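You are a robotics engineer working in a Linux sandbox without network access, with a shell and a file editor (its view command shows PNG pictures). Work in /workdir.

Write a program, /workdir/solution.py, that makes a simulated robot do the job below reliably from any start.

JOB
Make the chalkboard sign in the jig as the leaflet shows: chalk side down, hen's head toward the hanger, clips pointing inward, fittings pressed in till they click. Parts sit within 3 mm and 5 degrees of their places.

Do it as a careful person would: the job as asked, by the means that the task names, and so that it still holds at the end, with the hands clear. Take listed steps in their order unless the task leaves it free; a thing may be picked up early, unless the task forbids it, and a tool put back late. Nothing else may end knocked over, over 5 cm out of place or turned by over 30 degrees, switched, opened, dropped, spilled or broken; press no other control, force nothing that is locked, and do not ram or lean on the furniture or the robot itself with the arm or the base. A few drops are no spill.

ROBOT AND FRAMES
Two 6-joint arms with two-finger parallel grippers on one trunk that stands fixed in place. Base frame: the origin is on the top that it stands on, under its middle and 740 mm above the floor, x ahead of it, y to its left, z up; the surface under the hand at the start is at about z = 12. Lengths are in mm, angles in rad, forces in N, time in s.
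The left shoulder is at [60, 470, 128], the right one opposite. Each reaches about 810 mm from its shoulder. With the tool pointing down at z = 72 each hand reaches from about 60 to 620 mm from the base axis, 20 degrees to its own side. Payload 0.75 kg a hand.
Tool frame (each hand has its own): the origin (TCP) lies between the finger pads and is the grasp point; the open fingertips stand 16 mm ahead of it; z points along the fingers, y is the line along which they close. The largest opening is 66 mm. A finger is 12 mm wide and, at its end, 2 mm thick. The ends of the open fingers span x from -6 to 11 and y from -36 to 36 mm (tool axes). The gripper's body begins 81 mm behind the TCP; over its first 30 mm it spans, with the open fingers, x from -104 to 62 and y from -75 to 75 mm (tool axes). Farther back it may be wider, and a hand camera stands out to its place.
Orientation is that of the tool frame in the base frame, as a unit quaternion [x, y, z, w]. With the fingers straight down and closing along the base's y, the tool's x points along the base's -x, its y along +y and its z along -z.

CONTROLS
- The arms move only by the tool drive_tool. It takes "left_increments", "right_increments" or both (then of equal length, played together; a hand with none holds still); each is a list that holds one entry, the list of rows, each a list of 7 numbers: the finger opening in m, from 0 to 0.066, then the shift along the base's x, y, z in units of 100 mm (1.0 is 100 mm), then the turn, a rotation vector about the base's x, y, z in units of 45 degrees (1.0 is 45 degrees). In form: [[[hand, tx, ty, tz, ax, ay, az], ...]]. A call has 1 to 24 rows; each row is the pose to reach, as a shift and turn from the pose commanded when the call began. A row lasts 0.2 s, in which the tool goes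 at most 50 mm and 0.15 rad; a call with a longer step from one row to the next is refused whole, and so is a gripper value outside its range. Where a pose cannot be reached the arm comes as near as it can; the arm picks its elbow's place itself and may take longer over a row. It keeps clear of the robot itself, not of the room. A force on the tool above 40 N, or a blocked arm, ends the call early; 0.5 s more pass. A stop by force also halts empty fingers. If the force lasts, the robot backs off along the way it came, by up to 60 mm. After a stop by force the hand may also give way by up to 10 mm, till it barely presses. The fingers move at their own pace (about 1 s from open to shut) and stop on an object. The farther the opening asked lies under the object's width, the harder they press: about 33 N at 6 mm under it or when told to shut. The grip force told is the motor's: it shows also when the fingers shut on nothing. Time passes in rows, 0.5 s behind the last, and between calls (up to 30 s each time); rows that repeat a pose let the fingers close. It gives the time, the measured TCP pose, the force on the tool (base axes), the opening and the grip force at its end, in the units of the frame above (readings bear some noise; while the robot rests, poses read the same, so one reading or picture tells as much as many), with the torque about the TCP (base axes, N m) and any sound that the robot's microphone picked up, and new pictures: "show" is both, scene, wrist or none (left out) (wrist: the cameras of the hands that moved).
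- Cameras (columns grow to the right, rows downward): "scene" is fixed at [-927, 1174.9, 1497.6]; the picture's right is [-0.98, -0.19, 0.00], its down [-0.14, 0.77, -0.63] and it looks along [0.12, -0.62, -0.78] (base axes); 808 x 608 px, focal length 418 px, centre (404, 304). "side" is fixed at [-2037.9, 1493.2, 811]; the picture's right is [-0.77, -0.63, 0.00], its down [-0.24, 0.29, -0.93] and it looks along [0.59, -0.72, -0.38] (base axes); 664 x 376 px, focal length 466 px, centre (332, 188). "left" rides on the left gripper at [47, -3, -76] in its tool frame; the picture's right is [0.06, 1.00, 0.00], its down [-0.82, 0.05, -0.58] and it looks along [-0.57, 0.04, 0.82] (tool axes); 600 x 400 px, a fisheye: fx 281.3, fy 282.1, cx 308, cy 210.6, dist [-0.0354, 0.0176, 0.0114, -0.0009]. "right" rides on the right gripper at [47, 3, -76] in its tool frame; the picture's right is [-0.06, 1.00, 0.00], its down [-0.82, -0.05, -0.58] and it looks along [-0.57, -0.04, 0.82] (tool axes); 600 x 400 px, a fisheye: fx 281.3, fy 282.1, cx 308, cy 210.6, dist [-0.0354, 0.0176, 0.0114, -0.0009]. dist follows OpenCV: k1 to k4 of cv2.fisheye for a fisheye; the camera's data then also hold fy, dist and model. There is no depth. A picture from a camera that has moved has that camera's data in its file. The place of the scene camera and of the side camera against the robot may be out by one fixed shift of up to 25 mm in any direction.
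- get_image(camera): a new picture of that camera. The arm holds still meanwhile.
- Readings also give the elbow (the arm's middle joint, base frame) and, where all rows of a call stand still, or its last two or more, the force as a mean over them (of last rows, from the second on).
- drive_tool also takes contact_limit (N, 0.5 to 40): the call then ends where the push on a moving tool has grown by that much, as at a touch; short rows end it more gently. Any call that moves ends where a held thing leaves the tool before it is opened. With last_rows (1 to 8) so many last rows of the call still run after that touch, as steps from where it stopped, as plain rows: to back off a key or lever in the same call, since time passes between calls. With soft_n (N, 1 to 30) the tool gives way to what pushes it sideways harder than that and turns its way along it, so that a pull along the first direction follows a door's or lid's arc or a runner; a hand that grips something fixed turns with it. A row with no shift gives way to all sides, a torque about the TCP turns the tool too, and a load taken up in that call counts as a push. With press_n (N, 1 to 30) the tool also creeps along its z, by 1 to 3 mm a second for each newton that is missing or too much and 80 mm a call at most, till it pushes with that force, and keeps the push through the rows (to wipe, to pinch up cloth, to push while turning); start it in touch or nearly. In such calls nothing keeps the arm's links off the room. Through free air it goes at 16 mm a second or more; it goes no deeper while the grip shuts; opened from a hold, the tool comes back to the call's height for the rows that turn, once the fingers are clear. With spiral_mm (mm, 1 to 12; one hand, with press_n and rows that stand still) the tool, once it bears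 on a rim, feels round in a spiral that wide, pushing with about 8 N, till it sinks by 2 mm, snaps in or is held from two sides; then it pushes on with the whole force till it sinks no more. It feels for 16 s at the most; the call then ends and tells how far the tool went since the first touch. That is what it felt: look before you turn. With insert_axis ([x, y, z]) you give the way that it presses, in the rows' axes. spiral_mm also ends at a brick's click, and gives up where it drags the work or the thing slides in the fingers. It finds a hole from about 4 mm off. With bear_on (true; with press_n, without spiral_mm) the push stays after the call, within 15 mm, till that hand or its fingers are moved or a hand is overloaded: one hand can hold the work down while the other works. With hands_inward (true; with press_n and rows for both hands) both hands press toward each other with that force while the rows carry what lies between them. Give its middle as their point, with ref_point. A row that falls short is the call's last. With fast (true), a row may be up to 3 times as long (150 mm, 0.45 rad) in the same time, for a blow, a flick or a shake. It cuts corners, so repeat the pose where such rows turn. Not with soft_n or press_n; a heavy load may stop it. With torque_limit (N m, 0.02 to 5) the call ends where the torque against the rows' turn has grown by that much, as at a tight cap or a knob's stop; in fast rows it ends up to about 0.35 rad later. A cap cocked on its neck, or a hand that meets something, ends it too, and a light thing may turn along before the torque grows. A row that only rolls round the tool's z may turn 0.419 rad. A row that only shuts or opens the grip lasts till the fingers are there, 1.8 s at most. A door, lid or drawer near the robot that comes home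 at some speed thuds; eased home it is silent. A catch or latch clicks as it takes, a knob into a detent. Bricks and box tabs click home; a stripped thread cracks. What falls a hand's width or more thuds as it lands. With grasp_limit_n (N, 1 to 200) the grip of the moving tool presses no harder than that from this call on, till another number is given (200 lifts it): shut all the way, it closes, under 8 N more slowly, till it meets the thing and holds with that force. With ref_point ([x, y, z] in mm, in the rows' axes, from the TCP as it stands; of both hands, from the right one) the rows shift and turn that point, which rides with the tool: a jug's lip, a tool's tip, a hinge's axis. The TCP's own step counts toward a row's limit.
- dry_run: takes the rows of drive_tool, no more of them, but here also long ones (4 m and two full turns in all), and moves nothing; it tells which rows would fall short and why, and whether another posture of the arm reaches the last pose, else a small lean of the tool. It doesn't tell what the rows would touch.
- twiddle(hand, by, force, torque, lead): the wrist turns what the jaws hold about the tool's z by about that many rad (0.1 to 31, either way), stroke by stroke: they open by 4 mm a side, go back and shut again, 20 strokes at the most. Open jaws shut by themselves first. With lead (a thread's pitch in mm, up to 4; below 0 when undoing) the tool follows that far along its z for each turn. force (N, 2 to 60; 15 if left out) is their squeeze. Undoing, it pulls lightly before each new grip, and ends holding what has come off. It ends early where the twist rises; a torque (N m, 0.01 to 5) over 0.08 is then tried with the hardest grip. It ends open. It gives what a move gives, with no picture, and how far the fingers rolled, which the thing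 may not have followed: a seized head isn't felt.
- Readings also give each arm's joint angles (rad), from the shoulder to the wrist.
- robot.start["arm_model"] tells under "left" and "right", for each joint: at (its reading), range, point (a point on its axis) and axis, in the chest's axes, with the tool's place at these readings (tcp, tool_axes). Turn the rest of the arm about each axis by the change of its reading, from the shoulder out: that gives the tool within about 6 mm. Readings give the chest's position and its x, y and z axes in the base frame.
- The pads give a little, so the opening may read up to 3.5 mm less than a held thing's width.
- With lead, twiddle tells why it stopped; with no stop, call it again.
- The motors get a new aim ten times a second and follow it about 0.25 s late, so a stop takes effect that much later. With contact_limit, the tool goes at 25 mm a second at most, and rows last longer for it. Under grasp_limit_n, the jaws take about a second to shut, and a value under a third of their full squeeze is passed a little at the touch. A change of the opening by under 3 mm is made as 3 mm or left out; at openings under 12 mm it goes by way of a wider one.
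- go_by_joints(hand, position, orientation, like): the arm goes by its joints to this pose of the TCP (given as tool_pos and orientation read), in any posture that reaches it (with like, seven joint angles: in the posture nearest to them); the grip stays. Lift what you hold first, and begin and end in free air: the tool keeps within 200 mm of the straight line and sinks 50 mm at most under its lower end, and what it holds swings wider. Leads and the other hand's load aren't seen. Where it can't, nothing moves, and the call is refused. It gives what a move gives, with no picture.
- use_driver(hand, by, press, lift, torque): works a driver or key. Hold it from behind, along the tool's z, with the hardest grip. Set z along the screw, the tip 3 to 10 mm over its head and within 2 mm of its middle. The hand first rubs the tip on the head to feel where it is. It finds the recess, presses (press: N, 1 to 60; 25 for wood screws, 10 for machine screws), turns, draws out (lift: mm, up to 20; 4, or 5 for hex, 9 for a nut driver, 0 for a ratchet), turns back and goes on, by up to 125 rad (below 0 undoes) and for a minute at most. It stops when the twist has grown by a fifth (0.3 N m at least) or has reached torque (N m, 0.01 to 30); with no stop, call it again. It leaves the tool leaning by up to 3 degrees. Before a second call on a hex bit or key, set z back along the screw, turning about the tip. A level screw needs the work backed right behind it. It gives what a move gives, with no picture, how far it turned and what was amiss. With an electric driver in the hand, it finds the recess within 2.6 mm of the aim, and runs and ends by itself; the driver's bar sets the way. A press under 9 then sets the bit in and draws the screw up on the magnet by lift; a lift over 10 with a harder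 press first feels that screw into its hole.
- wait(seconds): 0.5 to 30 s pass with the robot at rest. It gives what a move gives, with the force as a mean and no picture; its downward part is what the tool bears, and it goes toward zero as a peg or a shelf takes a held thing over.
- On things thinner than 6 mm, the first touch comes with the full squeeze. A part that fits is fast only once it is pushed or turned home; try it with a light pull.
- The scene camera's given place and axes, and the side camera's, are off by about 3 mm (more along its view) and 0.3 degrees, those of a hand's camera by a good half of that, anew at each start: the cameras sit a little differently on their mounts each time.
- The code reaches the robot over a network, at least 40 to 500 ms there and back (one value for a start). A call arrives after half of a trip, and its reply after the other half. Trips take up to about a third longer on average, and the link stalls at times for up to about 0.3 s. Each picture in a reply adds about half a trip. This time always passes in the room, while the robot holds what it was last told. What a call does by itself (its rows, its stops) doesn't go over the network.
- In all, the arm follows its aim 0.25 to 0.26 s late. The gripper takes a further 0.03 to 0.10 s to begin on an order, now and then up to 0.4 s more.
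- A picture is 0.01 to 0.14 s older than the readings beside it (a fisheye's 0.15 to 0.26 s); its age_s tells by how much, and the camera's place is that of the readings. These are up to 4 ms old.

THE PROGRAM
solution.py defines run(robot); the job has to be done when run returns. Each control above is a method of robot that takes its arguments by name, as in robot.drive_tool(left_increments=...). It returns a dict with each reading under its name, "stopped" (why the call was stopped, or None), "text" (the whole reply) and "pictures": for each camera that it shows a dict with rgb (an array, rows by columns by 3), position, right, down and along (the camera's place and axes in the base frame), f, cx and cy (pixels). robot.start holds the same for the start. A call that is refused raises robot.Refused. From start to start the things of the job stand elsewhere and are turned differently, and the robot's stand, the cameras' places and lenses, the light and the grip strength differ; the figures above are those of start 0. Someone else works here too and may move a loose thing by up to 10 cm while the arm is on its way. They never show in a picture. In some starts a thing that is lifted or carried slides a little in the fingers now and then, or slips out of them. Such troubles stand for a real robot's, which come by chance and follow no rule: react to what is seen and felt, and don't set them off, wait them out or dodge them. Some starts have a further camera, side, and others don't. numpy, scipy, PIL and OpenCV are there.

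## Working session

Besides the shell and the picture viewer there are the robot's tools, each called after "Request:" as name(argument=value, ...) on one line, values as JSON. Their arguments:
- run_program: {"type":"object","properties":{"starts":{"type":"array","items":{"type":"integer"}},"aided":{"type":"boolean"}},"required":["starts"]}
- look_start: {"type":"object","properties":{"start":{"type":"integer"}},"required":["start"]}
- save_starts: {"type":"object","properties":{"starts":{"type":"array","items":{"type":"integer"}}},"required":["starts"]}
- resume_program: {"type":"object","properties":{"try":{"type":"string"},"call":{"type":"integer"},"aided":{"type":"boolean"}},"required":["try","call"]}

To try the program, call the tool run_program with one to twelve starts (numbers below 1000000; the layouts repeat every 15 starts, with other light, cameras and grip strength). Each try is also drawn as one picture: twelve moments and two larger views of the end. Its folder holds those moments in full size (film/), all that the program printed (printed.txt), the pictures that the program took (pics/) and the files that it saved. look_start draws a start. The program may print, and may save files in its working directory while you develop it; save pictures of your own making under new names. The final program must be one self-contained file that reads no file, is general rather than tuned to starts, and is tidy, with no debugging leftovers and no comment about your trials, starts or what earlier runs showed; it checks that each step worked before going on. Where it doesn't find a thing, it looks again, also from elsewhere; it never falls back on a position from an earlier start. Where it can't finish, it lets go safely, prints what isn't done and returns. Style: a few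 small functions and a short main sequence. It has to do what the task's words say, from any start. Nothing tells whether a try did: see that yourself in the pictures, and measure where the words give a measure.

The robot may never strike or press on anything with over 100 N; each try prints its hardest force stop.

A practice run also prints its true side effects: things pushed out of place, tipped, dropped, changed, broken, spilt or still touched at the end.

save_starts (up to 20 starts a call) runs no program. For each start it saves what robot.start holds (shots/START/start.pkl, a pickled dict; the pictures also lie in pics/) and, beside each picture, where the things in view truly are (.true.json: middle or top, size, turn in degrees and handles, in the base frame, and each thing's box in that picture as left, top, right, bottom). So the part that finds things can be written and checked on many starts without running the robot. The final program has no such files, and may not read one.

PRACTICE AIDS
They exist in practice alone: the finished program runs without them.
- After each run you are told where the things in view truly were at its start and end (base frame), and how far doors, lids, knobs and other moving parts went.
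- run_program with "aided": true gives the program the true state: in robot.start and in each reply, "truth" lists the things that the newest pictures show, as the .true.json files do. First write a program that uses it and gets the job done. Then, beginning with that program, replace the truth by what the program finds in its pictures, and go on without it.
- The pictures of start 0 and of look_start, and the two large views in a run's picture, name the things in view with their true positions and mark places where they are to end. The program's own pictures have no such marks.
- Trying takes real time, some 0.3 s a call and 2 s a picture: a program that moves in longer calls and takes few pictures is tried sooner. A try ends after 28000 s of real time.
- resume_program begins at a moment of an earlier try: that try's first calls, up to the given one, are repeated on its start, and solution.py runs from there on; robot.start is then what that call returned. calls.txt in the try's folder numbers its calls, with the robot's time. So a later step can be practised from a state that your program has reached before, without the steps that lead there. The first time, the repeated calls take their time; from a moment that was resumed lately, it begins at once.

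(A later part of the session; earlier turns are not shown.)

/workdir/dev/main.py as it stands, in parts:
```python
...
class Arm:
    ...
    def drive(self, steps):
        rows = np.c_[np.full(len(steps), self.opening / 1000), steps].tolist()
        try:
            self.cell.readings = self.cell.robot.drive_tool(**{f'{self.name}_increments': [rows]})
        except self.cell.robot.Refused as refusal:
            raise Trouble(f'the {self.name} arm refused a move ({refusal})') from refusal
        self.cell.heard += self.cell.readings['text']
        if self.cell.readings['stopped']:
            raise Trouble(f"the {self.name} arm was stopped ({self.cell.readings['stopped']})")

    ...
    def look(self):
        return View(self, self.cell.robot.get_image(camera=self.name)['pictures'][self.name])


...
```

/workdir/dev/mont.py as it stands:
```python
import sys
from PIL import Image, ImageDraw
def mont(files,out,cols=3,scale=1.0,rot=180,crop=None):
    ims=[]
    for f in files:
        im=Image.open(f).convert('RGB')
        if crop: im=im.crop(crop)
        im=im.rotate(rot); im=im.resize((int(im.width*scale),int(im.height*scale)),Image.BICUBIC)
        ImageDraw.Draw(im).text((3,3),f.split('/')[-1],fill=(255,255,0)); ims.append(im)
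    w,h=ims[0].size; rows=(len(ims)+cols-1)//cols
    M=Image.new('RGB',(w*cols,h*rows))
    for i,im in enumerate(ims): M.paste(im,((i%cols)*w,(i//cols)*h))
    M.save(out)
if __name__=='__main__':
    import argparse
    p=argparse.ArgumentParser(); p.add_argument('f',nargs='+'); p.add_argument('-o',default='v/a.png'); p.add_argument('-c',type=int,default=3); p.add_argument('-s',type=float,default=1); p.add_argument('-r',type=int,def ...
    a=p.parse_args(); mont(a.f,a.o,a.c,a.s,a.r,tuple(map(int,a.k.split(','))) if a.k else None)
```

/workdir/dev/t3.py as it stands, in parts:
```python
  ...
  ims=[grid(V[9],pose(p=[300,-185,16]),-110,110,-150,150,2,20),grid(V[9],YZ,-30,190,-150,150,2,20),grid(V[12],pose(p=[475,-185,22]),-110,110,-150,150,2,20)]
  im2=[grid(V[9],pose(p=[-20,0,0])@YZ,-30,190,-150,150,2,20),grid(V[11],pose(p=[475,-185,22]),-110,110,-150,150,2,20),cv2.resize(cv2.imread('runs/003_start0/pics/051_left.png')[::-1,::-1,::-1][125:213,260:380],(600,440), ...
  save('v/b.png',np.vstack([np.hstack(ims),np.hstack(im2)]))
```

```bash
cd /workdir && cat src/f_survey.py src/b_parts.py; sed -n 385,520p runs/046_start62/calls.txt | tr '\n' ';' | sed 's/drive_tool/d/g; s/get_image/IMG/g'
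```

```text
# ---------------------------------------------------------------- looking round

LEANS = np.array([(0, 0, 0)] + [(lean * np.cos(a), lean * np.sin(a), 0)
                                for lean in (0.3, 0.6) for a in np.arange(8) * 45 * DEG])
ATTITUDES = (pose(turn=LEANS)[:, None] @ spin(Z, np.arange(12) * 30 * DEG) @ DOWN).reshape(-1, 4, 4)
CELL = 4
TABLE = np.dstack(np.meshgrid(np.arange(-100, 780, CELL), np.arange(-900, 940, CELL), 0.0, indexing='ij'))
ON_TABLE = (abs(TABLE[..., 0] - 325) < 360) & (np.hypot(TABLE[..., 0] - 60, abs(TABLE[..., 1]) - 470) > 125)
UNSEEN = Kind('unseen things', [box((120, 480), (-900, 900), (0, 150)), box((520, 800), (-900, 900), (0, 270))],
              'none', 40)


def viewpoints(arm, point, distance, relief):
    """Tool poses from which the hand's camera sees a point past the fingers, and the joint angles there."""
    tools = ATTITUDES.copy()
    tools[:, :3, 3] = point - tools[:, :3, :3] @ (arm.camera[:3, 3] + distance * unit(np.array([-0.25, 0, 1])))
    joints, good = arm.reach(tools)
    good[good] = arm.room(joints[good], relief, 66) == 3
    return tools[good], joints[good]


def look_from(cell, arm, tool):
    cell.use(arm).travel(tool)
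    if arm.width < 64:
        arm.grip(66)
    return arm.look()


def look_at(cell, point, earlier, near):
    """A picture of a point from close by, and from another side than the earlier pictures."""
    relief, options = cell.relief(), []
    for arm, distance in product([arm for arm in cell.arms if not arm.load], near + np.array([0, 50, 120, 200])):
        for tool, joints in zip(*viewpoints(arm, point, distance, relief)):
            sight = (tool @ arm.camera)[:3, 3] - point
            hidden = relief.over(point + 14 * Z + np.linspace(0.1, 1, 60)[:, None] * sight, 2) < 0
            apart = min([norm(unit(sight) - unit(view.camera[:3, 3] - point)) for view in earlier] + [0.75])
            effort = 0.08 * norm(joints - arm.joints) + 0.3 * any(view.arm is not arm for view in earlier)
            options.append((apart + 0.5 * unit(sight)[2] - distance / 250 - effort - hidden, arm, tool))
    if not options:
        raise Trouble('no camera gets near enough')
    _, arm, tool = max(options, key=lambda option: option[0])
    return look_from(cell, arm, tool)


def look_round(cell, points, near):
    views = []
    for point in points:
        views.append(look_at(cell, point, views, near))
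    return views


def sweep(cell, arm, height):
    """Pictures of the arm's side of the table from high up."""
    views = []
    for radius, roll, bearings in ((260, 0, (-20, 15, 50, 80)), (400, 0, (60, 35, 10, -15)), (340, 150, (0, 35, 70))):
        for bearing in bearings:
            ahead = pose((60, 470 * arm.side, height)) @ spin(Z, -arm.side * bearing * DEG) @ pose(radius * X)
            views.append(look_from(cell, arm, ahead @ spin(Z, arm.side * roll * DEG) @ DOWN))
    return views


def table_grey(views):
    colours = []
    for view in views:
        pixels = view.project(TABLE[::4, ::4])
        colours.append(sample(view.rgb, pixels)[sample(view.free.view(np.uint8), pixels) > 0])
    logs = np.log(np.vstack(colours) + 5)
    for tolerance in 0.2, 0.1, 0.05:
        tint = logs[:, 0] - logs[:, 2]
        logs = logs[abs(tint - np.median(tint)) < tolerance]
    return np.exp(logs.mean(0)) - 5


def sight_jig(view):
    """The jig's pose as one picture has it, and the information on that pose; None if too little of it shows."""
    blocks = np.array([solid.mean(0) for solid in BLOCKS.shape.solids])
    pixels = view.blobs('green', 25)
    if len(pixels) < 5:
        return None
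    seen = view.onto(pixels, blocks[0, 2])
    turns = spin(Z, np.arange(-40, 41, 4) * DEG)
    places = np.repeat(turns, len(seen) * len(blocks), 0)
    places[:, :3, 3] = (seen[:, None] - carry(turns, blocks)[:, None]).reshape(-1, 3)
    distances = norm(seen[:, None] - carry(places, blocks)[:, None], axis=-1)
    best = np.exp(-distances.min(2) ** 2 / 200).sum(1).argmax()
    met = distances[best].min(1) < 18
    if met.sum() < 5:
        return None
    pairs, spread = blocks[distances[best].argmin(1)[met]], np.repeat([30, 0.1], 3)
    step = least_squares(lambda x: np.r_[(view.project(carry(moved(places[best], x), pairs)) - pixels[met]).ravel(),
                                         x / spread], np.zeros(6), loss='soft_l1').x
    place, share, information = fit(BLOCKS, moved(places[best], step), [view], spread)
    return (view, inv(view.camera) @ place, information) if share > 0.4 else None


def sight_fingers(arm, views):
    """Where the camera sits on the hand, from the fingertips in its pictures."""
    tips = Kind('fingertips', list(finger_points(views[0].opening, (-12, 16))), 'finger', 1.5)
    found = []
    for view in views:
        tool = arm.tool(view.joints)
        near_tips = grown(view.cover(finger_points(view.opening, (0, 16)), tool), 14)
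        place = fit(tips, tool, [view], np.repeat([5, 1e-4], 3), (12, 8, 5, 3, 2), near_tips)[0]
        found.append((inv(place) @ view.camera)[:3, 3])
    return np.median(found, 0)


def calibrate(cell):
    """Fits the jig's pose and both arms' errors to the sightings of the jig."""
    sightings = list(filter(None, map(sight_jig, cell.views)))
    if {view.arm for view, _, _ in sightings} != set(cell.arms):
        raise Trouble('the jig is not in sight')
    cameras = [sight_fingers(arm, [view for view in cell.views if view.arm is arm][-7:]) for arm in cell.arms]
    floor = np.diag(np.repeat([0.5, 0.002], 3) ** 2)
    groups = []
    for arm in cell.arms:
        own = [(view.joints, local, np.linalg.cholesky(inv(inv(information) + floor)).T)
               for view, local, information in sightings if view.arm is arm]
        groups.append([np.array(column) for column in zip(*own)])

    def adopt(values):
        cell.jig = pose((*values[36:38], 0), values[38] * Z)
        for arm, errors in zip(cell.arms, values[:36].reshape(2, 18)):
            arm.set_errors(errors)

    def residuals(values):
        adopt(values)
        out = [values[:36]]
        for arm, camera, (joints, local, weights) in zip(cell.arms, cameras, groups):
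            out += [np.einsum('nij,nj->ni', weights, gap(cell.jig, arm.tool(joints) @ arm.camera @ local)).ravel(),
                    (arm.camera[:3, 3] - camera) / 0.2]
        return np.concatenate(out)

    middle = np.median([(view.camera @ local)[:2, 3] for view, local, _ in sightings], 0)
    guess = np.r_[cell.arms[0].errors, cell.arms[1].errors, middle, 0]
    best = least_squares(residuals, guess, loss='soft_l1', f_scale=2).x
    debug('calibrate', len(sightings), np.sqrt(np.mean(residuals(best)[36:] ** 2)), best[36:], cameras, best[:36])
    adopt(best)
    for view in cell.views:
        view.camera = view.arm.tool(view.joints) @ view.arm.camera


def circle_jig(cell, arm, count, distances):
    """Looks at the jig from postures that differ as much as they can from those used so far."""
    relief = cell.relief()
    aims = carry(cell.jig, box((-40, 40), (-50, 50), [20]))
    tools, joints = (np.concatenate(column) for column in zip(*(
        viewpoints(arm, aim, distance, relief) for aim, distance in product(aims, distances))))
    used, chosen = [view.joints for view in cell.views if view.arm is arm] or [arm.joints], []
    for _ in range(count):
        chosen.append(norm((joints[:, None] - used) * (2, 2, 2, 2, 2, 0.7), axis=2).min(1).argmax())
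        used.append(joints[chosen[-1]])
    return [look_from(cell, arm, tools[index]) for index in sorted(chosen, key=lambda index: joints[index, 5])]


def colour_map(views, things, colour, heights):
    """Over the table, at each of some heights: how far the views agree on a colour."""
    total, count = np.zeros((2, len(heights), *ON_TABLE.shape), np.float32)
    for view in views:
        votes = view.votes((TABLE + height * Z for height in heights), colour, things)
        total, count = total + votes, count + abs(votes)
    return total / (count + 0.3)


def match_plan(kind, maps, heights, turns, zone):
    """How well, and at which pose within a zone, a large thing's sections best match the colour maps."""
    half = int(norm(kind.shape.points, axis=1).max() / CELL) + 5
    around = CELL * np.dstack(np.mgrid[-half:half + 1, -half:half + 1, :1])
    best = -np.inf, None
    for turn in turns:
        score = np.where(zone, 0.0, -9.0)
        for colours, height in zip(maps, heights):
            section = carry(inv(turn), around.reshape(-1, 3) + (0.1, 0.1, height))
            inside = kind.shape.holds(section).reshape(around.shape[:2])
            border = grown(inside, 4) & ~grown(inside, 1)
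            kernel = inside / inside.sum() - 0.5 * border / border.sum()
            score += cv2.filter2D(colours, -1, kernel, borderType=cv2.BORDER_CONSTANT) / len(heights)
        if score.max() > best[0]:
            best = score.max(), pose(TABLE.reshape(-1, 3)[score.argmax()]) @ turn
    return best


def within(point, radius):
    return norm(TABLE[..., :2] - point[:2], axis=2) < radius


def best_views(views, kind, place, count=8):
    """The pictures that show most of a thing."""
    points = carry(place, kind.shape.points)[None]

    def worth(view):
        pixels = view.project(points)
        shown = sample(view.free.view(np.uint8), pixels) * view.unhidden(points, pixels, 5)
        return shown.mean() / norm(points.mean(1) - view.camera[:3, 3]) ** 0.5
    return sorted(views, key=worth)[-count:]


LEVEL = 10, 10, 1e-3, 1e-5, 1e-5, 0.1


def find_large(cell, kind, views, zone, heights, swing=12, doubt=(0, 0, 0)):
    """Finds a large thing that stands level in a zone; its edges are tried along the way in which it is in doubt."""
    turns = pose(-cell.jig[:3, 3]) @ cell.jig @ spin(Z, np.arange(-swing, swing + 1, 4) * DEG)
    score, guess = match_plan(kind, colour_map(views, cell.things, kind.colour, heights), heights, turns, zone)
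    if score < 0.2:
        debug('none', kind.name, score)
        return None
    views, count = best_views(views, kind, guess), int(norm(doubt) / 10)
    shifts = np.outer(np.linspace(-1, 1, 2 * count + 1), doubt)
    place = best_fit(kind, guess @ pose(shifts), views, LEVEL, (8, 5, 3))[0]
    debug('large', kind.name, score, gap(guess, place)[[0, 1, 5]], inv(cell.jig) @ place)
    cell.things.append(Thing(kind, place))
    return cell.things[-1]


def find_bench(cell):
    """Finds what stands round the jig."""
    cell.things += [Thing(kind, cell.jig) for kind in (PLATE, BLOCKS, NEIGHBOURS)]
    jig, views = cell.jig[:3, 3], cell.views
    tray = find_large(cell, TRAY, views, within(jig, 600), [15])
    stand = tray and find_large(cell, STAND, views, within(tray.middle, 300), [24], doubt=30 * X)
    if not stand:
        raise Trouble('the stand with the chalkboard is not in sight')
    cell.things.append(Thing(BOARD, stand.place @ pose(78 * Z, 90 * DEG * Y)))
    rack = find_large(cell, RACK, views, within(tray.middle, 450), [15, 70], doubt=20 * Y)
    if rack:
        find_large(cell, POST, views, within(rack.middle, 250), [15, 70], swing=0)
    find_large(cell, LEAFLET, views, within(jig, 400) & (TABLE[..., 0] > jig[0]), [3], doubt=100 * Y)


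# ---------------------------------------------------------------- the kit and the bench

PLATE_TOP, RAIL_TOP = 12, 34


def jig_blocks():
    def block(x, y, dx, dy, height):
        top = PLATE_TOP + height
        return np.vstack([box((x - dx, x + dx), (y - dy, y + dy), (PLATE_TOP, top - 2.6)),
                          box((x - dx + 2.1, x + dx - 2.1), (y - dy + 2.1, y + dy - 2.1), [top])])
    corner = (111.6, 109.6, 6.3, 19.7, 10.5), (79.7, 141.5, 19.7, 6.3, 10.5), (56.3, 86.2, 9.8, 9.8, 14.2)
    return [block(a * x, b * y, *size) for a, b in product((1, -1), repeat=2) for x, y, *size in corner]


def rail_solids(half):
    body = (0, 22), (31.7, 22), (31.7, 4), (26, 0), (4, 0), (0, 4)
    ledge = (31.7, 17.5), (37.8, 17.5), (37.8, 8.5), (31.7, 4)
    return [np.array([(end * (half - d), d - 19, z) for d, z in part for end in (1, -1)]) for part in (body, ledge)]


def rail_holes(*pairs):
    return [(end * x, y, 22) for x, y in pairs for end in (1, -1)]


def pin(x):
    return np.vstack([ring(x, 0, 3, 0), ring(x, 0, 3, -8), ring(x, 0, 1.85, -10)])


def joiner_solids():
    return [solid for end in (1, -1) for solid in (
        np.vstack([box([0], (-5.3, 5.3), (0, 11)), box([18.8 * end], (-8.3, 8.3), (0, 11))]), pin(12 * end))]


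def clip_solids():
    tongue = np.vstack([box((-5.5, 5.5), [8], (0, 3)), ring(0, 18.5, 5.5, 0), ring(0, 18.5, 5.5, 3)])
    return [box((-7, 7), (-8, 8), (0, 13)), tongue, pin(0)]


def hanger_solids():
    ends = [solid for end in (1, -1) for solid in (box((14.5 * end, 26.9 * end), (-5.9, 5.9), (0, 11)), pin(21 * end))]
    return ends + [box((-14.5, 14.5), (-4.5, 4.5), (8.4, 11))]


def pillar(radius, height):
    return np.vstack([ring(0, 0, radius, 0), ring(0, 0, radius, height)])


class Kind:
    """What a sort of thing looks like."""

    def __init__(self, name, solids, colours, step=6, holes=()):
        self.name, self.shape, self.colours = name, Shape(solids, step, holes), colours.split()
        self.colour = self.colours[0]


ANY_COLOUR = ' paper wood warm red brass dark black'
BLOCKS = Kind('jig', jig_blocks(), 'green dark black', 4)
PLATE = Kind('jig plate', [box((-118, 118), (-148, 148), (0, PLATE_TOP))], 'wood warm paper')
TRAY = Kind('tray', [box((-85, 85), (-125, 125), (0, 16))], 'wood warm')
STAND = Kind('stand', [box((-20, 20), (-110, 110), (0, 26))], 'wood warm red brass')
RACK = Kind('rack', [box((-40, 40), (-105, 105), (0, 20)), box((-28, 56), (-90, 90), (20, 148))], 'warm' + ANY_COLOUR)
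POST = Kind('post', [box((-25, 25), (-25, 25), (0, 26)), box((-10, 10), (-10, 10), (0, 160))], 'wood' + ANY_COLOUR)
LEAFLET = Kind('leaflet', [np.vstack([box((0, 20), (-210, 210), [0]), box((124, 127), (-210, 210), [265])]),
                           box((3, 193), (-210, 210), (0, 2))], 'paper' + ANY_COLOUR)
NEIGHBOURS = Kind('other work places', [box((-300, 450), (570, 900), (0, 70)), box((80, 450), (560, 900), (0, 270)),
                                        box((-150, 450), (-1100, -710), (0, 60)),
                                        box((180, 450), (-1100, -665), (0, 270))], ANY_COLOUR, 20)
BOARD = Kind('chalkboard', [box((-72, 72), (-102, 102), (-2, 2))], 'plain' + ANY_COLOUR)
LONG_RAIL = Kind('long rail', rail_solids(134.5), 'red warm black', 4, rail_holes((105.5, -6.8), (52, 1.4)))
SHORT_RAIL = Kind('short rail', rail_solids(104.5), 'red warm black', 4, rail_holes((75.5, -6.8)))
HANGER_RAIL = Kind('hanger rail', rail_solids(104.5), 'red warm black', 4, rail_holes((75.5, -6.8), (21, -5.4)))
RAILS = LONG_RAIL, HANGER_RAIL, SHORT_RAIL
JOINER = Kind('joiner', joiner_solids(), 'wood', 1.5)
CLIP = Kind('clip', clip_solids(), 'dark', 1.5)
HANGER = Kind('hanger', hanger_solids(), 'brass', 1.5)
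TRUNK = Kind('trunk', [pillar(48, 90), pillar(33, 900)], 'dark black')
ARM_BASE = Kind('arm base', [pillar(110, 12), pillar(100, 190)], 'dark black')
BUSY_HAND = Kind('hand', [np.vstack([box((-10, 15), (-10, 10), [16]), box((-120, 70), (-85, 85), (-70, -450))])],
                 'dark black', 12)

# The parts' poses in the jig, in the leaflet's order, and the roots of the fittings' pins.
SEATS = {kind: [pose((x, y, z), turn * DEG * Z) for x, y, turn in seats] for kind, z, seats in (
    (LONG_RAIL, PLATE_TOP, [(-85.7, 0, -90), (85.7, 0, 90)]),
    (HANGER_RAIL, PLATE_TOP, [(0, 115.7, 180)]),
    (SHORT_RAIL, PLATE_TOP, [(0, -115.7, 0)]),
    (JOINER, RAIL_TOP, [(84 * a, 114 * b, -45 * a * b) for a, b in product((1, -1), repeat=2)]),
    (BOARD, RAIL_TOP - 2.5, [(0, 0, 0)]),
    (CLIP, RAIL_TOP, [(84.3 * a, 52 * b, 90 * a) for a, b in product((1, -1), repeat=2)]),
    (HANGER, RAIL_TOP, [(0, 121.1, 0)]))}
PINS = {JOINER: box((-12, 12), [0], [0]), CLIP: np.zeros((1, 3)), HANGER: box((-21, 21), [0], [0])}


class Thing:
    """Something on the table, with the hand's poses in which it has been gripped or reached for."""

    def __init__(self, kind, place):
        self.kind, self.place, self.fitted, self.tried = kind, place, False, []

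    @property
    def middle(self):
        return carry(self.place, self.kind.shape.middle)


385 910.9 s d;386 911.0 s IMG;387 913.8 s d;388 915.8 s d;389 917.0 s d;390 919.1 s d;391 920.7 s d;392 922.8 s d;393 927.5 s d;394 932.0 s d;395 933.2 s d;396 933.4 s IMG;397 936.3 s d;398 936.4 s IMG;399 942.5 s d;400 942.6 s IMG;401 946.9 s d;402 947.0 s IMG;403 950.9 s d;404 951.0 s IMG;405 954.7 s d;406 954.9 s IMG;407 960.5 s d;408 964.2 s d;409 965.8 s d;410 966.0 s IMG;411 969.3 s d;412 969.4 s IMG;413 975.2 s d;414 975.3 s IMG;415 978.0 s d;416 980.9 s d;417 983.7 s d;418 986.5 s d;419 989.4 s d;420 991.4 s d;421 992.6 s d;422 994.7 s d;423 1000.6 s d;424 1002.6 s d;425 1002.8 s IMG;426 1006.0 s d;427 1008.8 s d;428 1011.6 s d;429 1013.5 s d;430 1014.7 s d;431 1016.7 s d;432 1018.9 s d;433 1019.0 s IMG;434 1022.2 s d;435 1025.0 s d;436 1027.9 s d;437 1030.7 s d;438 1032.7 s d;439 1034.0 s d;440 1036.0 s d;441 1038.1 s d;442 1038.2 s IMG;443 1041.5 s d;444 1044.3 s d;445 1047.2 s d;446 1050.0 s d;447 1051.8 s d;448 1053.1 s d;449 1055.1 s d;450 1057.5 s d;451 1057.6 s IMG;452 1060.8 s d;453 1063.7 s d;454 1066.5 s d;455 1067.6 s d;456 1069.4 s d;457 1071.7 s d;458 1071.8 s IMG;459 1075.0 s d;460 1077.8 s d;461 1080.7 s d;462 1083.5 s d;463 1086.3 s d;464 1088.4 s d;465 1089.6 s d;466 1091.6 s d;467 1094.1 s d;468 1094.3 s IMG;469 1097.5 s d;470 1100.3 s d;471 1103.2 s d;472 1106.0 s d;473 1108.8 s d;474 1110.8 s d;475 1112.1 s d;476 1114.1 s d;477 1116.5 s d;478 1116.6 s IMG;479 1120.0 s d;480 1122.8 s d;481 1125.7 s d;482 1127.8 s d;483 1129.8 s d;484 1131.8 s d;485 1133.9 s d;486 1135.9 s d;487 1137.9 s d;488 1144.1 s d;489 1146.1 s d;490 1146.2 s IMG;491 1152.0 s d;492 1152.1 s IMG;493 1159.9 s d;494 1162.5 s d;495 1162.6 s IMG;496 1165.4 s d;497 1168.2 s d;498 1170.3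 s d;499 1171.7 s d;500 1173.7 s d;501 1179.5 s d;502 1184.7 s d;503 1184.8 s IMG;504 1188.2 s d;505 1188.3 s IMG;506 1194.6 s d;507 1197.4 s d;508 1200.0 s d;509 1201.7 s d;510 1203.3 s d;511 1206.2 s d;512 1209.0 s d;513 1210.7 s d;514 1216.2 s d;515 1221.4 s d;516 1221.5 s IMG;517 1225.7 s d;518 1225.8 s IMG;519 1233.0 s d;520 1236.5 s d;
```

```bash
cd /workdir && cat dev/harness.py; ls runs/046_start61/pics | grep png | tr '\n' ' ' | sed 's/_left.png/L/g; s/_right.png/R/g'; grep -v -E "drive_tool$|get_image$" runs/046_start61/calls.txt | head
```

```text
import sys, pickle, time, json, glob, os, copy
sys.path.insert(0,'/workdir/dev')
import numpy as np, cv2
cv2.setNumThreads(1)
import main as M
from main import *
np.set_printoptions(linewidth=220,suppress=True,precision=2)
PLAIN=('stops so far','left_','right_','chest','time','left joints','right joints')
def fmt(a):
    if isinstance(a,np.ndarray) and a.shape==(4,4): return '<%s %s>'%(a[:3,3].round(1),np.degrees(Rotation.from_matrix(a[:3,:3]).as_euler('ZYX')).round(1))
    if isinstance(a,(float,np.floating)): return '%.2f'%a
    if isinstance(a,(list,tuple)): return '('+' '.join(map(fmt,a))+')'
    return str(a)
class Rec:
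    def __init__(s,robot,n=0):
        import warnings; warnings.simplefilter('ignore')
        s.r=robot; s.start=robot.start; s.Refused=robot.Refused; s.n=n; s.f=open('log.pkl','wb'); s.t=open('dbg.txt','w'); s.t0=time.time(); s.last=robot.start
        M.debug=s.debug
    def debug(s,*a,view=None,things=()):
        if isinstance(a[0],str) and a[0]=='CHECKPOINT': dump('n%d'%s.n,a[1]); a=a[:1]
        for v in ([] if view is None else view if isinstance(view,list) else [view]):
            os.makedirs('dbg',exist_ok=True); save('dbg/%04d_%s.png'%(v.n,a[0]),draw(v,things,z=1.5))
            pickle.dump((v.arm.name,v.arm.errors,v.arm.grey,{k:x for k,x in v.__getstate__().items() if k!='arm'},list(things)),open('dbg/%04d_%s.pkl'%(v.n,a[0]),'wb'))
        s.t.write('[%d %.0fs/%.0f] '%(s.n,time.time()-s.t0,time.process_time())+' '.join(map(fmt,a))+'\n'); s.t.flush()
    def __getattr__(s,name):
        def call(**kw):
            s.n+=1
            r=getattr(s.r,name)(**kw)
            if 'time' in r: s.last=r
            rec={k:v for k,v in r.items() if k!='pictures'}; rec['call']=(name,kw); rec['n']=s.n
            pickle.dump(rec,s.f); s.f.flush()
            odd=[l for l in r['text'].split('\n') if not l.startswith(PLAIN)]
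            if odd and name!='get_image': s.debug('NOTE',' | '.join(odd))
            if name=='get_image':
                for p in r['pictures'].values(): p['n']=s.n
            return r
        return call
_vi=M.View.__init__
def _init(self,arm,picture): _vi(self,arm,picture); self.raw=cv2.imencode('.png',picture['rgb'])[1]; self.n=picture.get('n')
M.View.__init__=_init
M.View.__getstate__=lambda v:{k:getattr(v,k) for k in('arm','opening','joints','camera','raw','n')}
M.Lens.__getstate__=lambda v:{}
M.Cell.__getstate__=lambda c:{**c.__dict__,'robot':None,'views':c.views if getattr(c,'keep',0) else [],'readings':{k:v for k,v in c.readings.items() if k!='pictures'}}
def _kind(name): return next(v for v in vars(M).values() if isinstance(v,M.Kind) and v.name==name)
M.Kind.__reduce__=lambda k:(_kind,(k.name,))
PIC=dict(f=281.3,fy=282.1,cx=308.0,cy=210.6,dist=np.array([-0.0354,0.0176,0.0114,-0.0009]),rgb=np.zeros((400,600,3),np.uint8))
LENS=None
def revive(v):
    a=v.arm; keep=a.cell.readings; cam,q=v.camera,v.joints; T=a.shoulder@frames(q)[-1]; a.cell.readings={a.name+"_gripper_width":v.opening,a.name+"_tool_pos":T[:3,3],a.name+"_orientation":Rotation.from_matrix(T[:3,:3]).as_quat()}
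    _vi(v,a,dict(rgb=cv2.imdecode(v.raw,-1))); a.cell.readings=keep; v.camera=cam; return v
def dump(name,cell,**extra): pickle.dump((cell,extra),open(name+'.pkl','wb'))
def restore(path,robot=None,views=True):
    global LENS
    cell,extra=pickle.load(open(path,'rb')); LENS=LENS or M.Lens(PIC)
    for a in cell.arms: a.lens=LENS; [a.__dict__.setdefault(k,0) for k in ('strain','errand')]
    if views:
        for v in cell.views: revive(v)
        for a in cell.arms:
            if not hasattr(a,'grey'): a.grey=table_grey([v for v in cell.views if v.arm is a])
    if robot: cell.robot=robot; cell.readings=robot.start
    return cell,extra
def startno(): return int(os.getcwd().split('start')[-1].split('_')[0])
def truth(s):
    th={}
    for f in glob.glob(f'/workdir/shots/{s%15}/pics/*.true.json'):
        for t in json.load(open(f))['things']: th[(t['name'],tuple(t['centre']))]=t
    return list(th.values())
def trueJ(s): return np.array({0:(350,130,0),6:(350,130,0),3:(300,30,0),14:(300,30,0),8:(300,180,0)}.get(s%15,(350,30,0)),float)
def save(f,im): cv2.imwrite(f,np.ascontiguousarray(im[...,::-1]) if im.ndim==3 else im)
def grid(ims,c):
    ims=list(ims)+[np.zeros_like(ims[0])]*(-len(ims)%c); return np.vstack([np.hstack(ims[i:i+c]) for i in range(0,len(ims),c)])
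def draw(v,things=(),z=1,at=None,half=50,gamma=.8,outline=False):
    A=np.array([[z,0,z/2-.5],[0,z,z/2-.5]],float); size=(int(600*z),int(400*z))
    if at is not None: c=v.project(at); A[:,2]=z*(half-c); size=(int(2*half*z),)*2
    im=cv2.warpAffine(cv2.imdecode(v.raw,-1),A,size,flags=cv2.INTER_CUBIC); im=(255*(im/255)**gamma).astype(np.uint8)
    for t in things:
        P,_,o=t.kind.shape.edges((inv(t.place)@v.camera)[:3,3])
        for u,oo in zip(v.project(carry(t.place,P))*z+A[:,2],o):
            if oo or not outline: cv2.circle(im,(int(round(u[0])),int(round(u[1]))),0 if z<3 else 1,(0,255,255) if oo else (255,0,255),-1)
    return im
def furnish(cell,s):
    J=cell.jig; W=J@inv(pose(trueJ(s))); L=[t for t in truth(s) if t['name']=='leaflet' and abs(t['centre'][1])<400]
    cell.things=cell.things[:3]+[Thing(PLATE,J),Thing(BLOCKS,J),Thing(TRAY,J@pose((-40,-315,0))),Thing(STAND,J@pose((125,-315,0))),Thing(BOARD,J@pose((125,-315,78),Y*np.pi/2)),Thing(RACK,J@pose((-45,-625,0))),Thing(POST,J@pose((75,-680,0)))]
    if L: cell.things.append(Thing(LEAFLET,W@pose((*L[0]['centre'][:2],0),Z*(L[0]['yaw']+90)*DEG)@pose(-96.5*X)))
    else: cell.things+=[Thing(LEAFLET,J@pose((150,y,0))) for y in(-100,55)]
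    cell.things+=[Thing(LEAFLET,J@pose((120,y,0))) for y in(-800,785)]
    return W
def loud(): M.debug=lambda *a:print('  ',*map(fmt,a))

def now(r,name=''):
    return [(t['name'],t['centre'],t['yaw'],t.get('tilt',0)) for t in r.get('truth',[]) if name in t['name']]
def logs(*spec):
    out=[]
    for f,n in spec:
        h=open(f'/workdir/runs/{f}/log.pkl','rb')
        while 1:
            try: r=pickle.load(h)
            except Exception: break
            if r['n']<=n: out.append(r)
    return out
def told(r,h): return pose(r[h+'_tool_pos'],Rotation.from_quat(r[h+'_orientation']).as_rotvec())
def dbgview(cell,f):
    name,errors,grey,state,things=pickle.load(open(f,'rb')); v=M.View.__new__(M.View); v.__dict__.update(state)
    v.arm=cell.arms[name=='right']; v.arm.set_errors(errors); v.arm.grey=grey; return revive(v),things
def steps(cell,count):
    for _ in range(count):
        if not unfinished(cell): break
        kind = unfinished(cell)[0]
        step = next((next(arm.errands) for arm in cell.arms if arm.load), partial(advance, cell, kind))
        try: step()
        except (Trouble, ValueError) as trouble:
            M.debug('TROUBLE', trouble)
            with suppress(Trouble): back_off(cell)
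        M.debug('CHECKPOINT', cell)
    clear_hands(cell)
000L 000R 000_scene.png 000_side.png 004L 006L 009L 011L 014L 016L 019L 021L 025L 027L 030L 034R 036R 039R 041R 044R 046R 049R 051R 055R 057R 060R 066R 068R 071R 075R 078R 082L 087L 089L 092L 094L 099R 102R 104R 109L 111L 114L 117L 128L 141L 143L 147L 149L 151L 153L 156L 162L 171L 185L 187L 189L 191L 193L 196L 198L 200L 202L 204L 213L 226L 228L 231L 233L 235L 237L 240L 251L 260L 269L 280L 282L 285L 290R 292R 294R 303R 312R 326R 329R 331R 339R 354R 366R 369R 377R 379R 382R 386L 395L 404L 419L 422L 424L 426L 428L 430L 443R 445R 447R 449R 452R 454R 456R 458R 460R 463R 465R 468R 470R 480R 490R 492R 497L 505L 515L 527L 530L 532L 539L 545L 554L 563L 569L 578L 591R 593R 595R 606R 618R 620R 623R 632L 634L 648L 650L 654R 656R 660R 670R 683R 686R 690R 698R 707R 709R 713L 723L 736R 738R 740R 748R 758R 760R 762R 772R 789R 791R 794R 802R 810R 812R 817L 825L 838R 840R 843R 853R 861R 863R 868L 876L 
```

```bash
cd /workdir && rm -f v/a.png v/b.png && python3 dev/mont.py runs/046_start62/pics/{433,477,485,495,504,511,522,532}_right.png -c 4 -s 1.7 -r 0 -k 230,20,470,200; python3 dev/mont.py runs/046_start62/pics/{545_right,547_right,560_left,572_left,574_left,578_right,580_right,592_right,603_right,643_right,664_right,730_right}.png -c 3 -s 0.9 -r 0 -o v/b.png
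```

```text
(no output)
```

View /workdir/v/a.png

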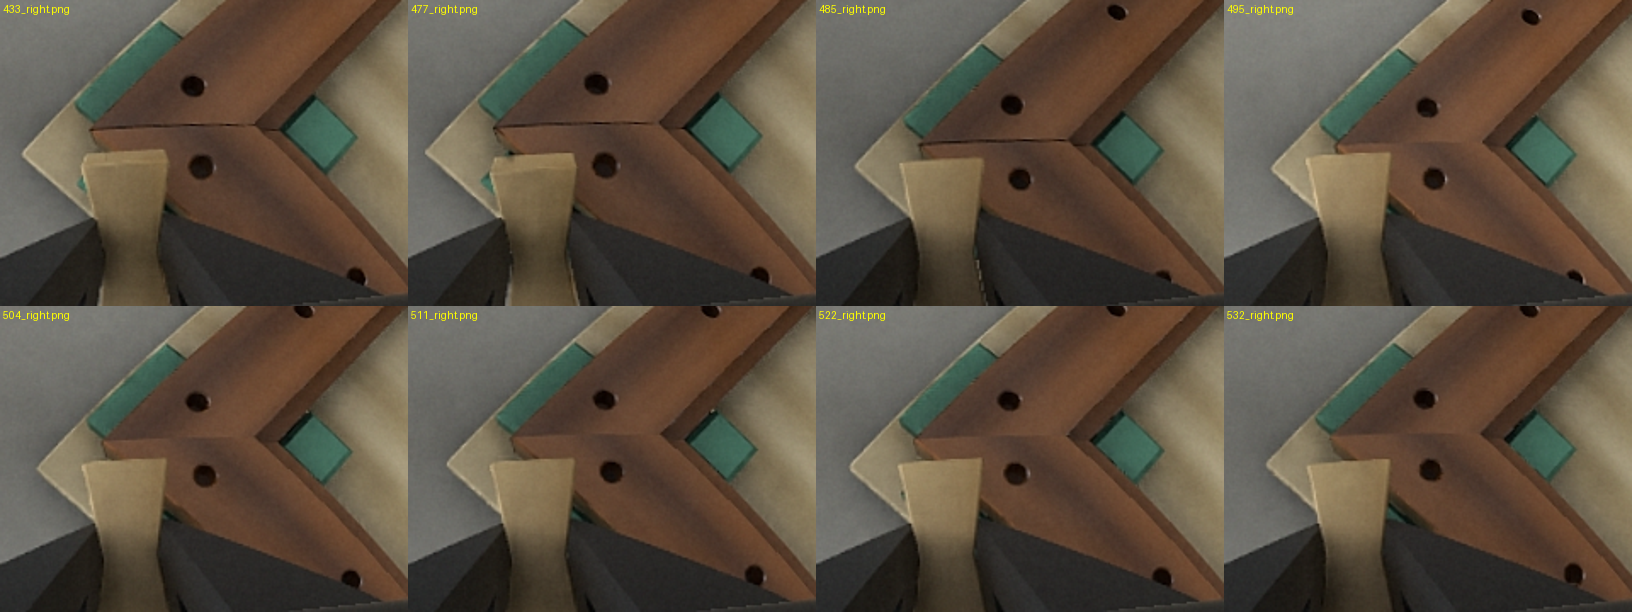

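View /workdir/v/b.png

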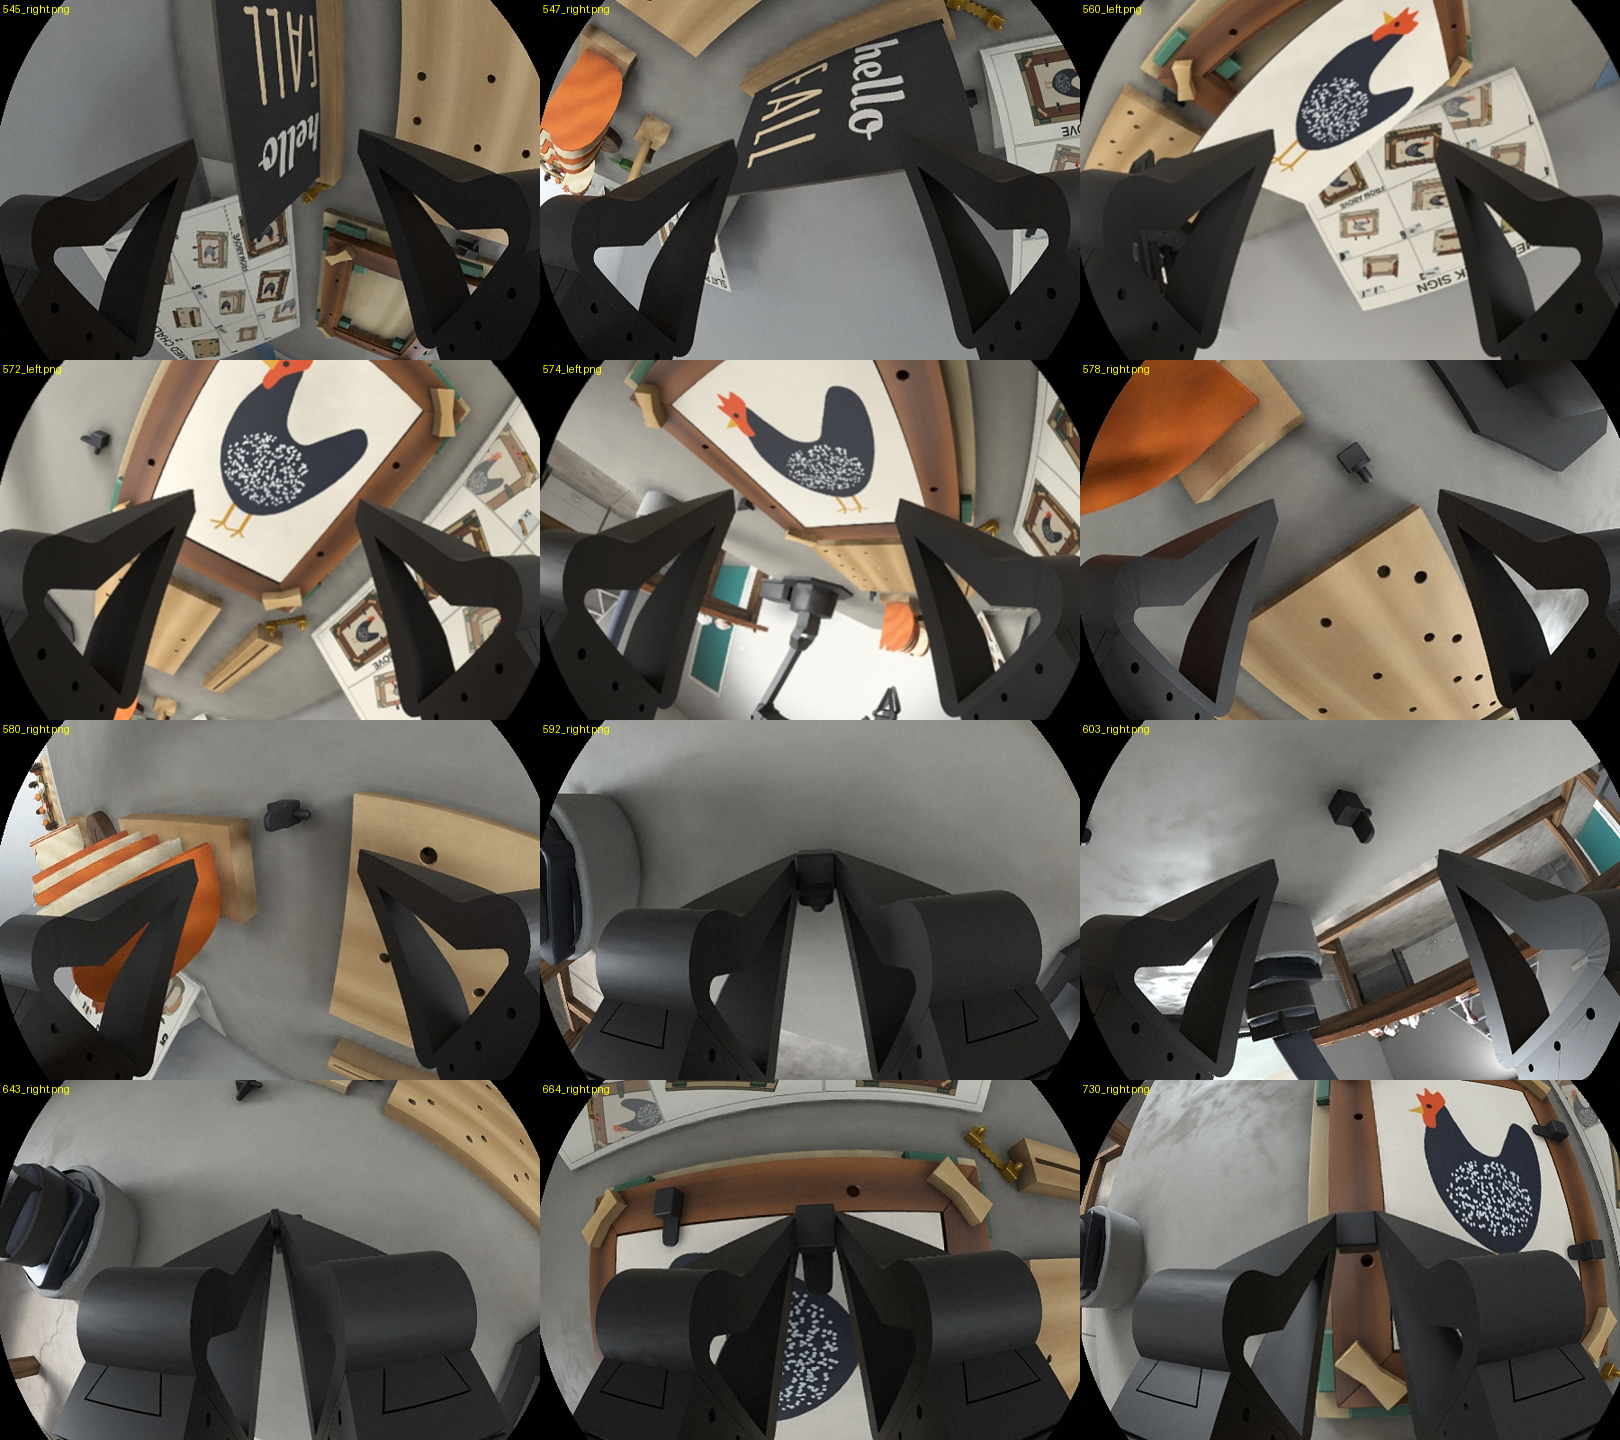

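```bash
cd /workdir && rm -f v/a.png v/b.png && python3 dev/mont.py runs/046_start62/pics/{744_right,746_right,758_left,768_left,778_left,788_left,790_left,792_left,796_left,802_left,807_left,816_left}.png -c 3 -s 0.9 -r 0; python3 dev/mont.py runs/046_start62/pics/{827,829,832,844,846,848,852,858,860,862,873}_right.png runs/046_start62/pics/922_left.png -c 3 -s 0.9 -r 0 -o v/b.png; sed -n 670,867p runs/046_start62/calls.txt | awk '{printf "%s:%.1f%s ", $1, $2-p, ($4=="get_image"?"I":""); p=$2}'
```

```text
670:1649.7 671:2.9 672:2.8 673:1.9 674:1.0 675:2.0 676:2.1 677:2.0 678:1.2 679:1.8 680:2.8 681:2.0 682:0.1I 683:3.8 684:0.1I 685:25.7 686:6.2 687:1.6 688:0.1I 689:3.0 690:2.8 691:2.1 692:1.2 693:2.0 694:6.0 695:2.4 696:0.2I 697:3.2 698:2.8 699:2.8 700:2.9 701:1.8 702:1.2 703:2.1 704:1.9 705:0.1I 706:3.2 707:2.8 708:2.8 709:2.9 710:2.8 711:2.0 712:1.2 713:2.1 714:1.9 715:0.1I 716:3.2 717:2.1 718:1.2 719:2.0 720:3.2 721:1.0 722:2.3 723:2.0 724:1.8 725:0.1I 726:3.8 727:0.1I 728:4.1 729:0.1I 730:3.3 731:0.1I 732:5.3 733:0.1I 734:4.0 735:0.1I 736:3.7 737:0.1I 738:5.5 739:0.2I 740:4.1 741:0.1I 742:27.4 743:0.1I 744:2.9 745:2.9 746:2.0 747:1.2 748:1.3 749:2.0 750:6.3 751:1.0 752:0.1I 753:3.2 754:2.9 755:2.0 756:1.0 757:2.1 758:2.0 759:1.2 760:1.9 761:5.7 762:4.9 763:0.2I 764:3.9 765:0.1I 766:24.5 767:3.2 768:0.1I 769:2.9 770:2.8 771:2.8 772:2.1 773:1.2 774:2.3 775:1.0 776:2.1 777:2.6 778:3.1 779:0.1I 780:3.0 781:0.2I 782:4.7 783:0.2I 784:2.9 785:0.1I 786:3.4 787:0.1I 788:3.4 789:0.1I 790:3.9 791:0.1I 792:5.5 793:0.1I 794:3.6 795:0.1I 796:25.6 797:0.1I 798:2.9 799:2.8 800:2.8 801:2.9 802:2.8 803:2.0 804:1.3 805:2.0 806:5.8 807:2.7 808:0.1I 809:2.8 810:2.2 811:1.1 812:2.0 813:2.1 814:2.0 815:2.7 816:2.3 817:0.1I 818:4.2 819:0.2I 820:20.3 821:5.4 822:4.5 823:0.1I 824:2.8 825:2.8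 826:2.0 827:1.4 828:2.2 829:6.1 830:1.7 831:0.1I 832:2.8 833:2.2 834:1.1 835:2.0 836:1.6 837:2.0 838:5.6 839:1.5 840:0.1I 841:3.6 842:0.1I 843:7.5 844:5.8 845:2.4 846:0.1I 847:2.9 848:2.8 849:2.8 850:2.1 851:1.7 852:2.0 853:6.5 854:4.5 855:0.1I 856:3.0 857:2.9 858:2.8 859:1.8 860:1.3 861:2.0 862:2.0 863:2.1 864:1.2 865:2.0 866:4.9 867:1.2 
```

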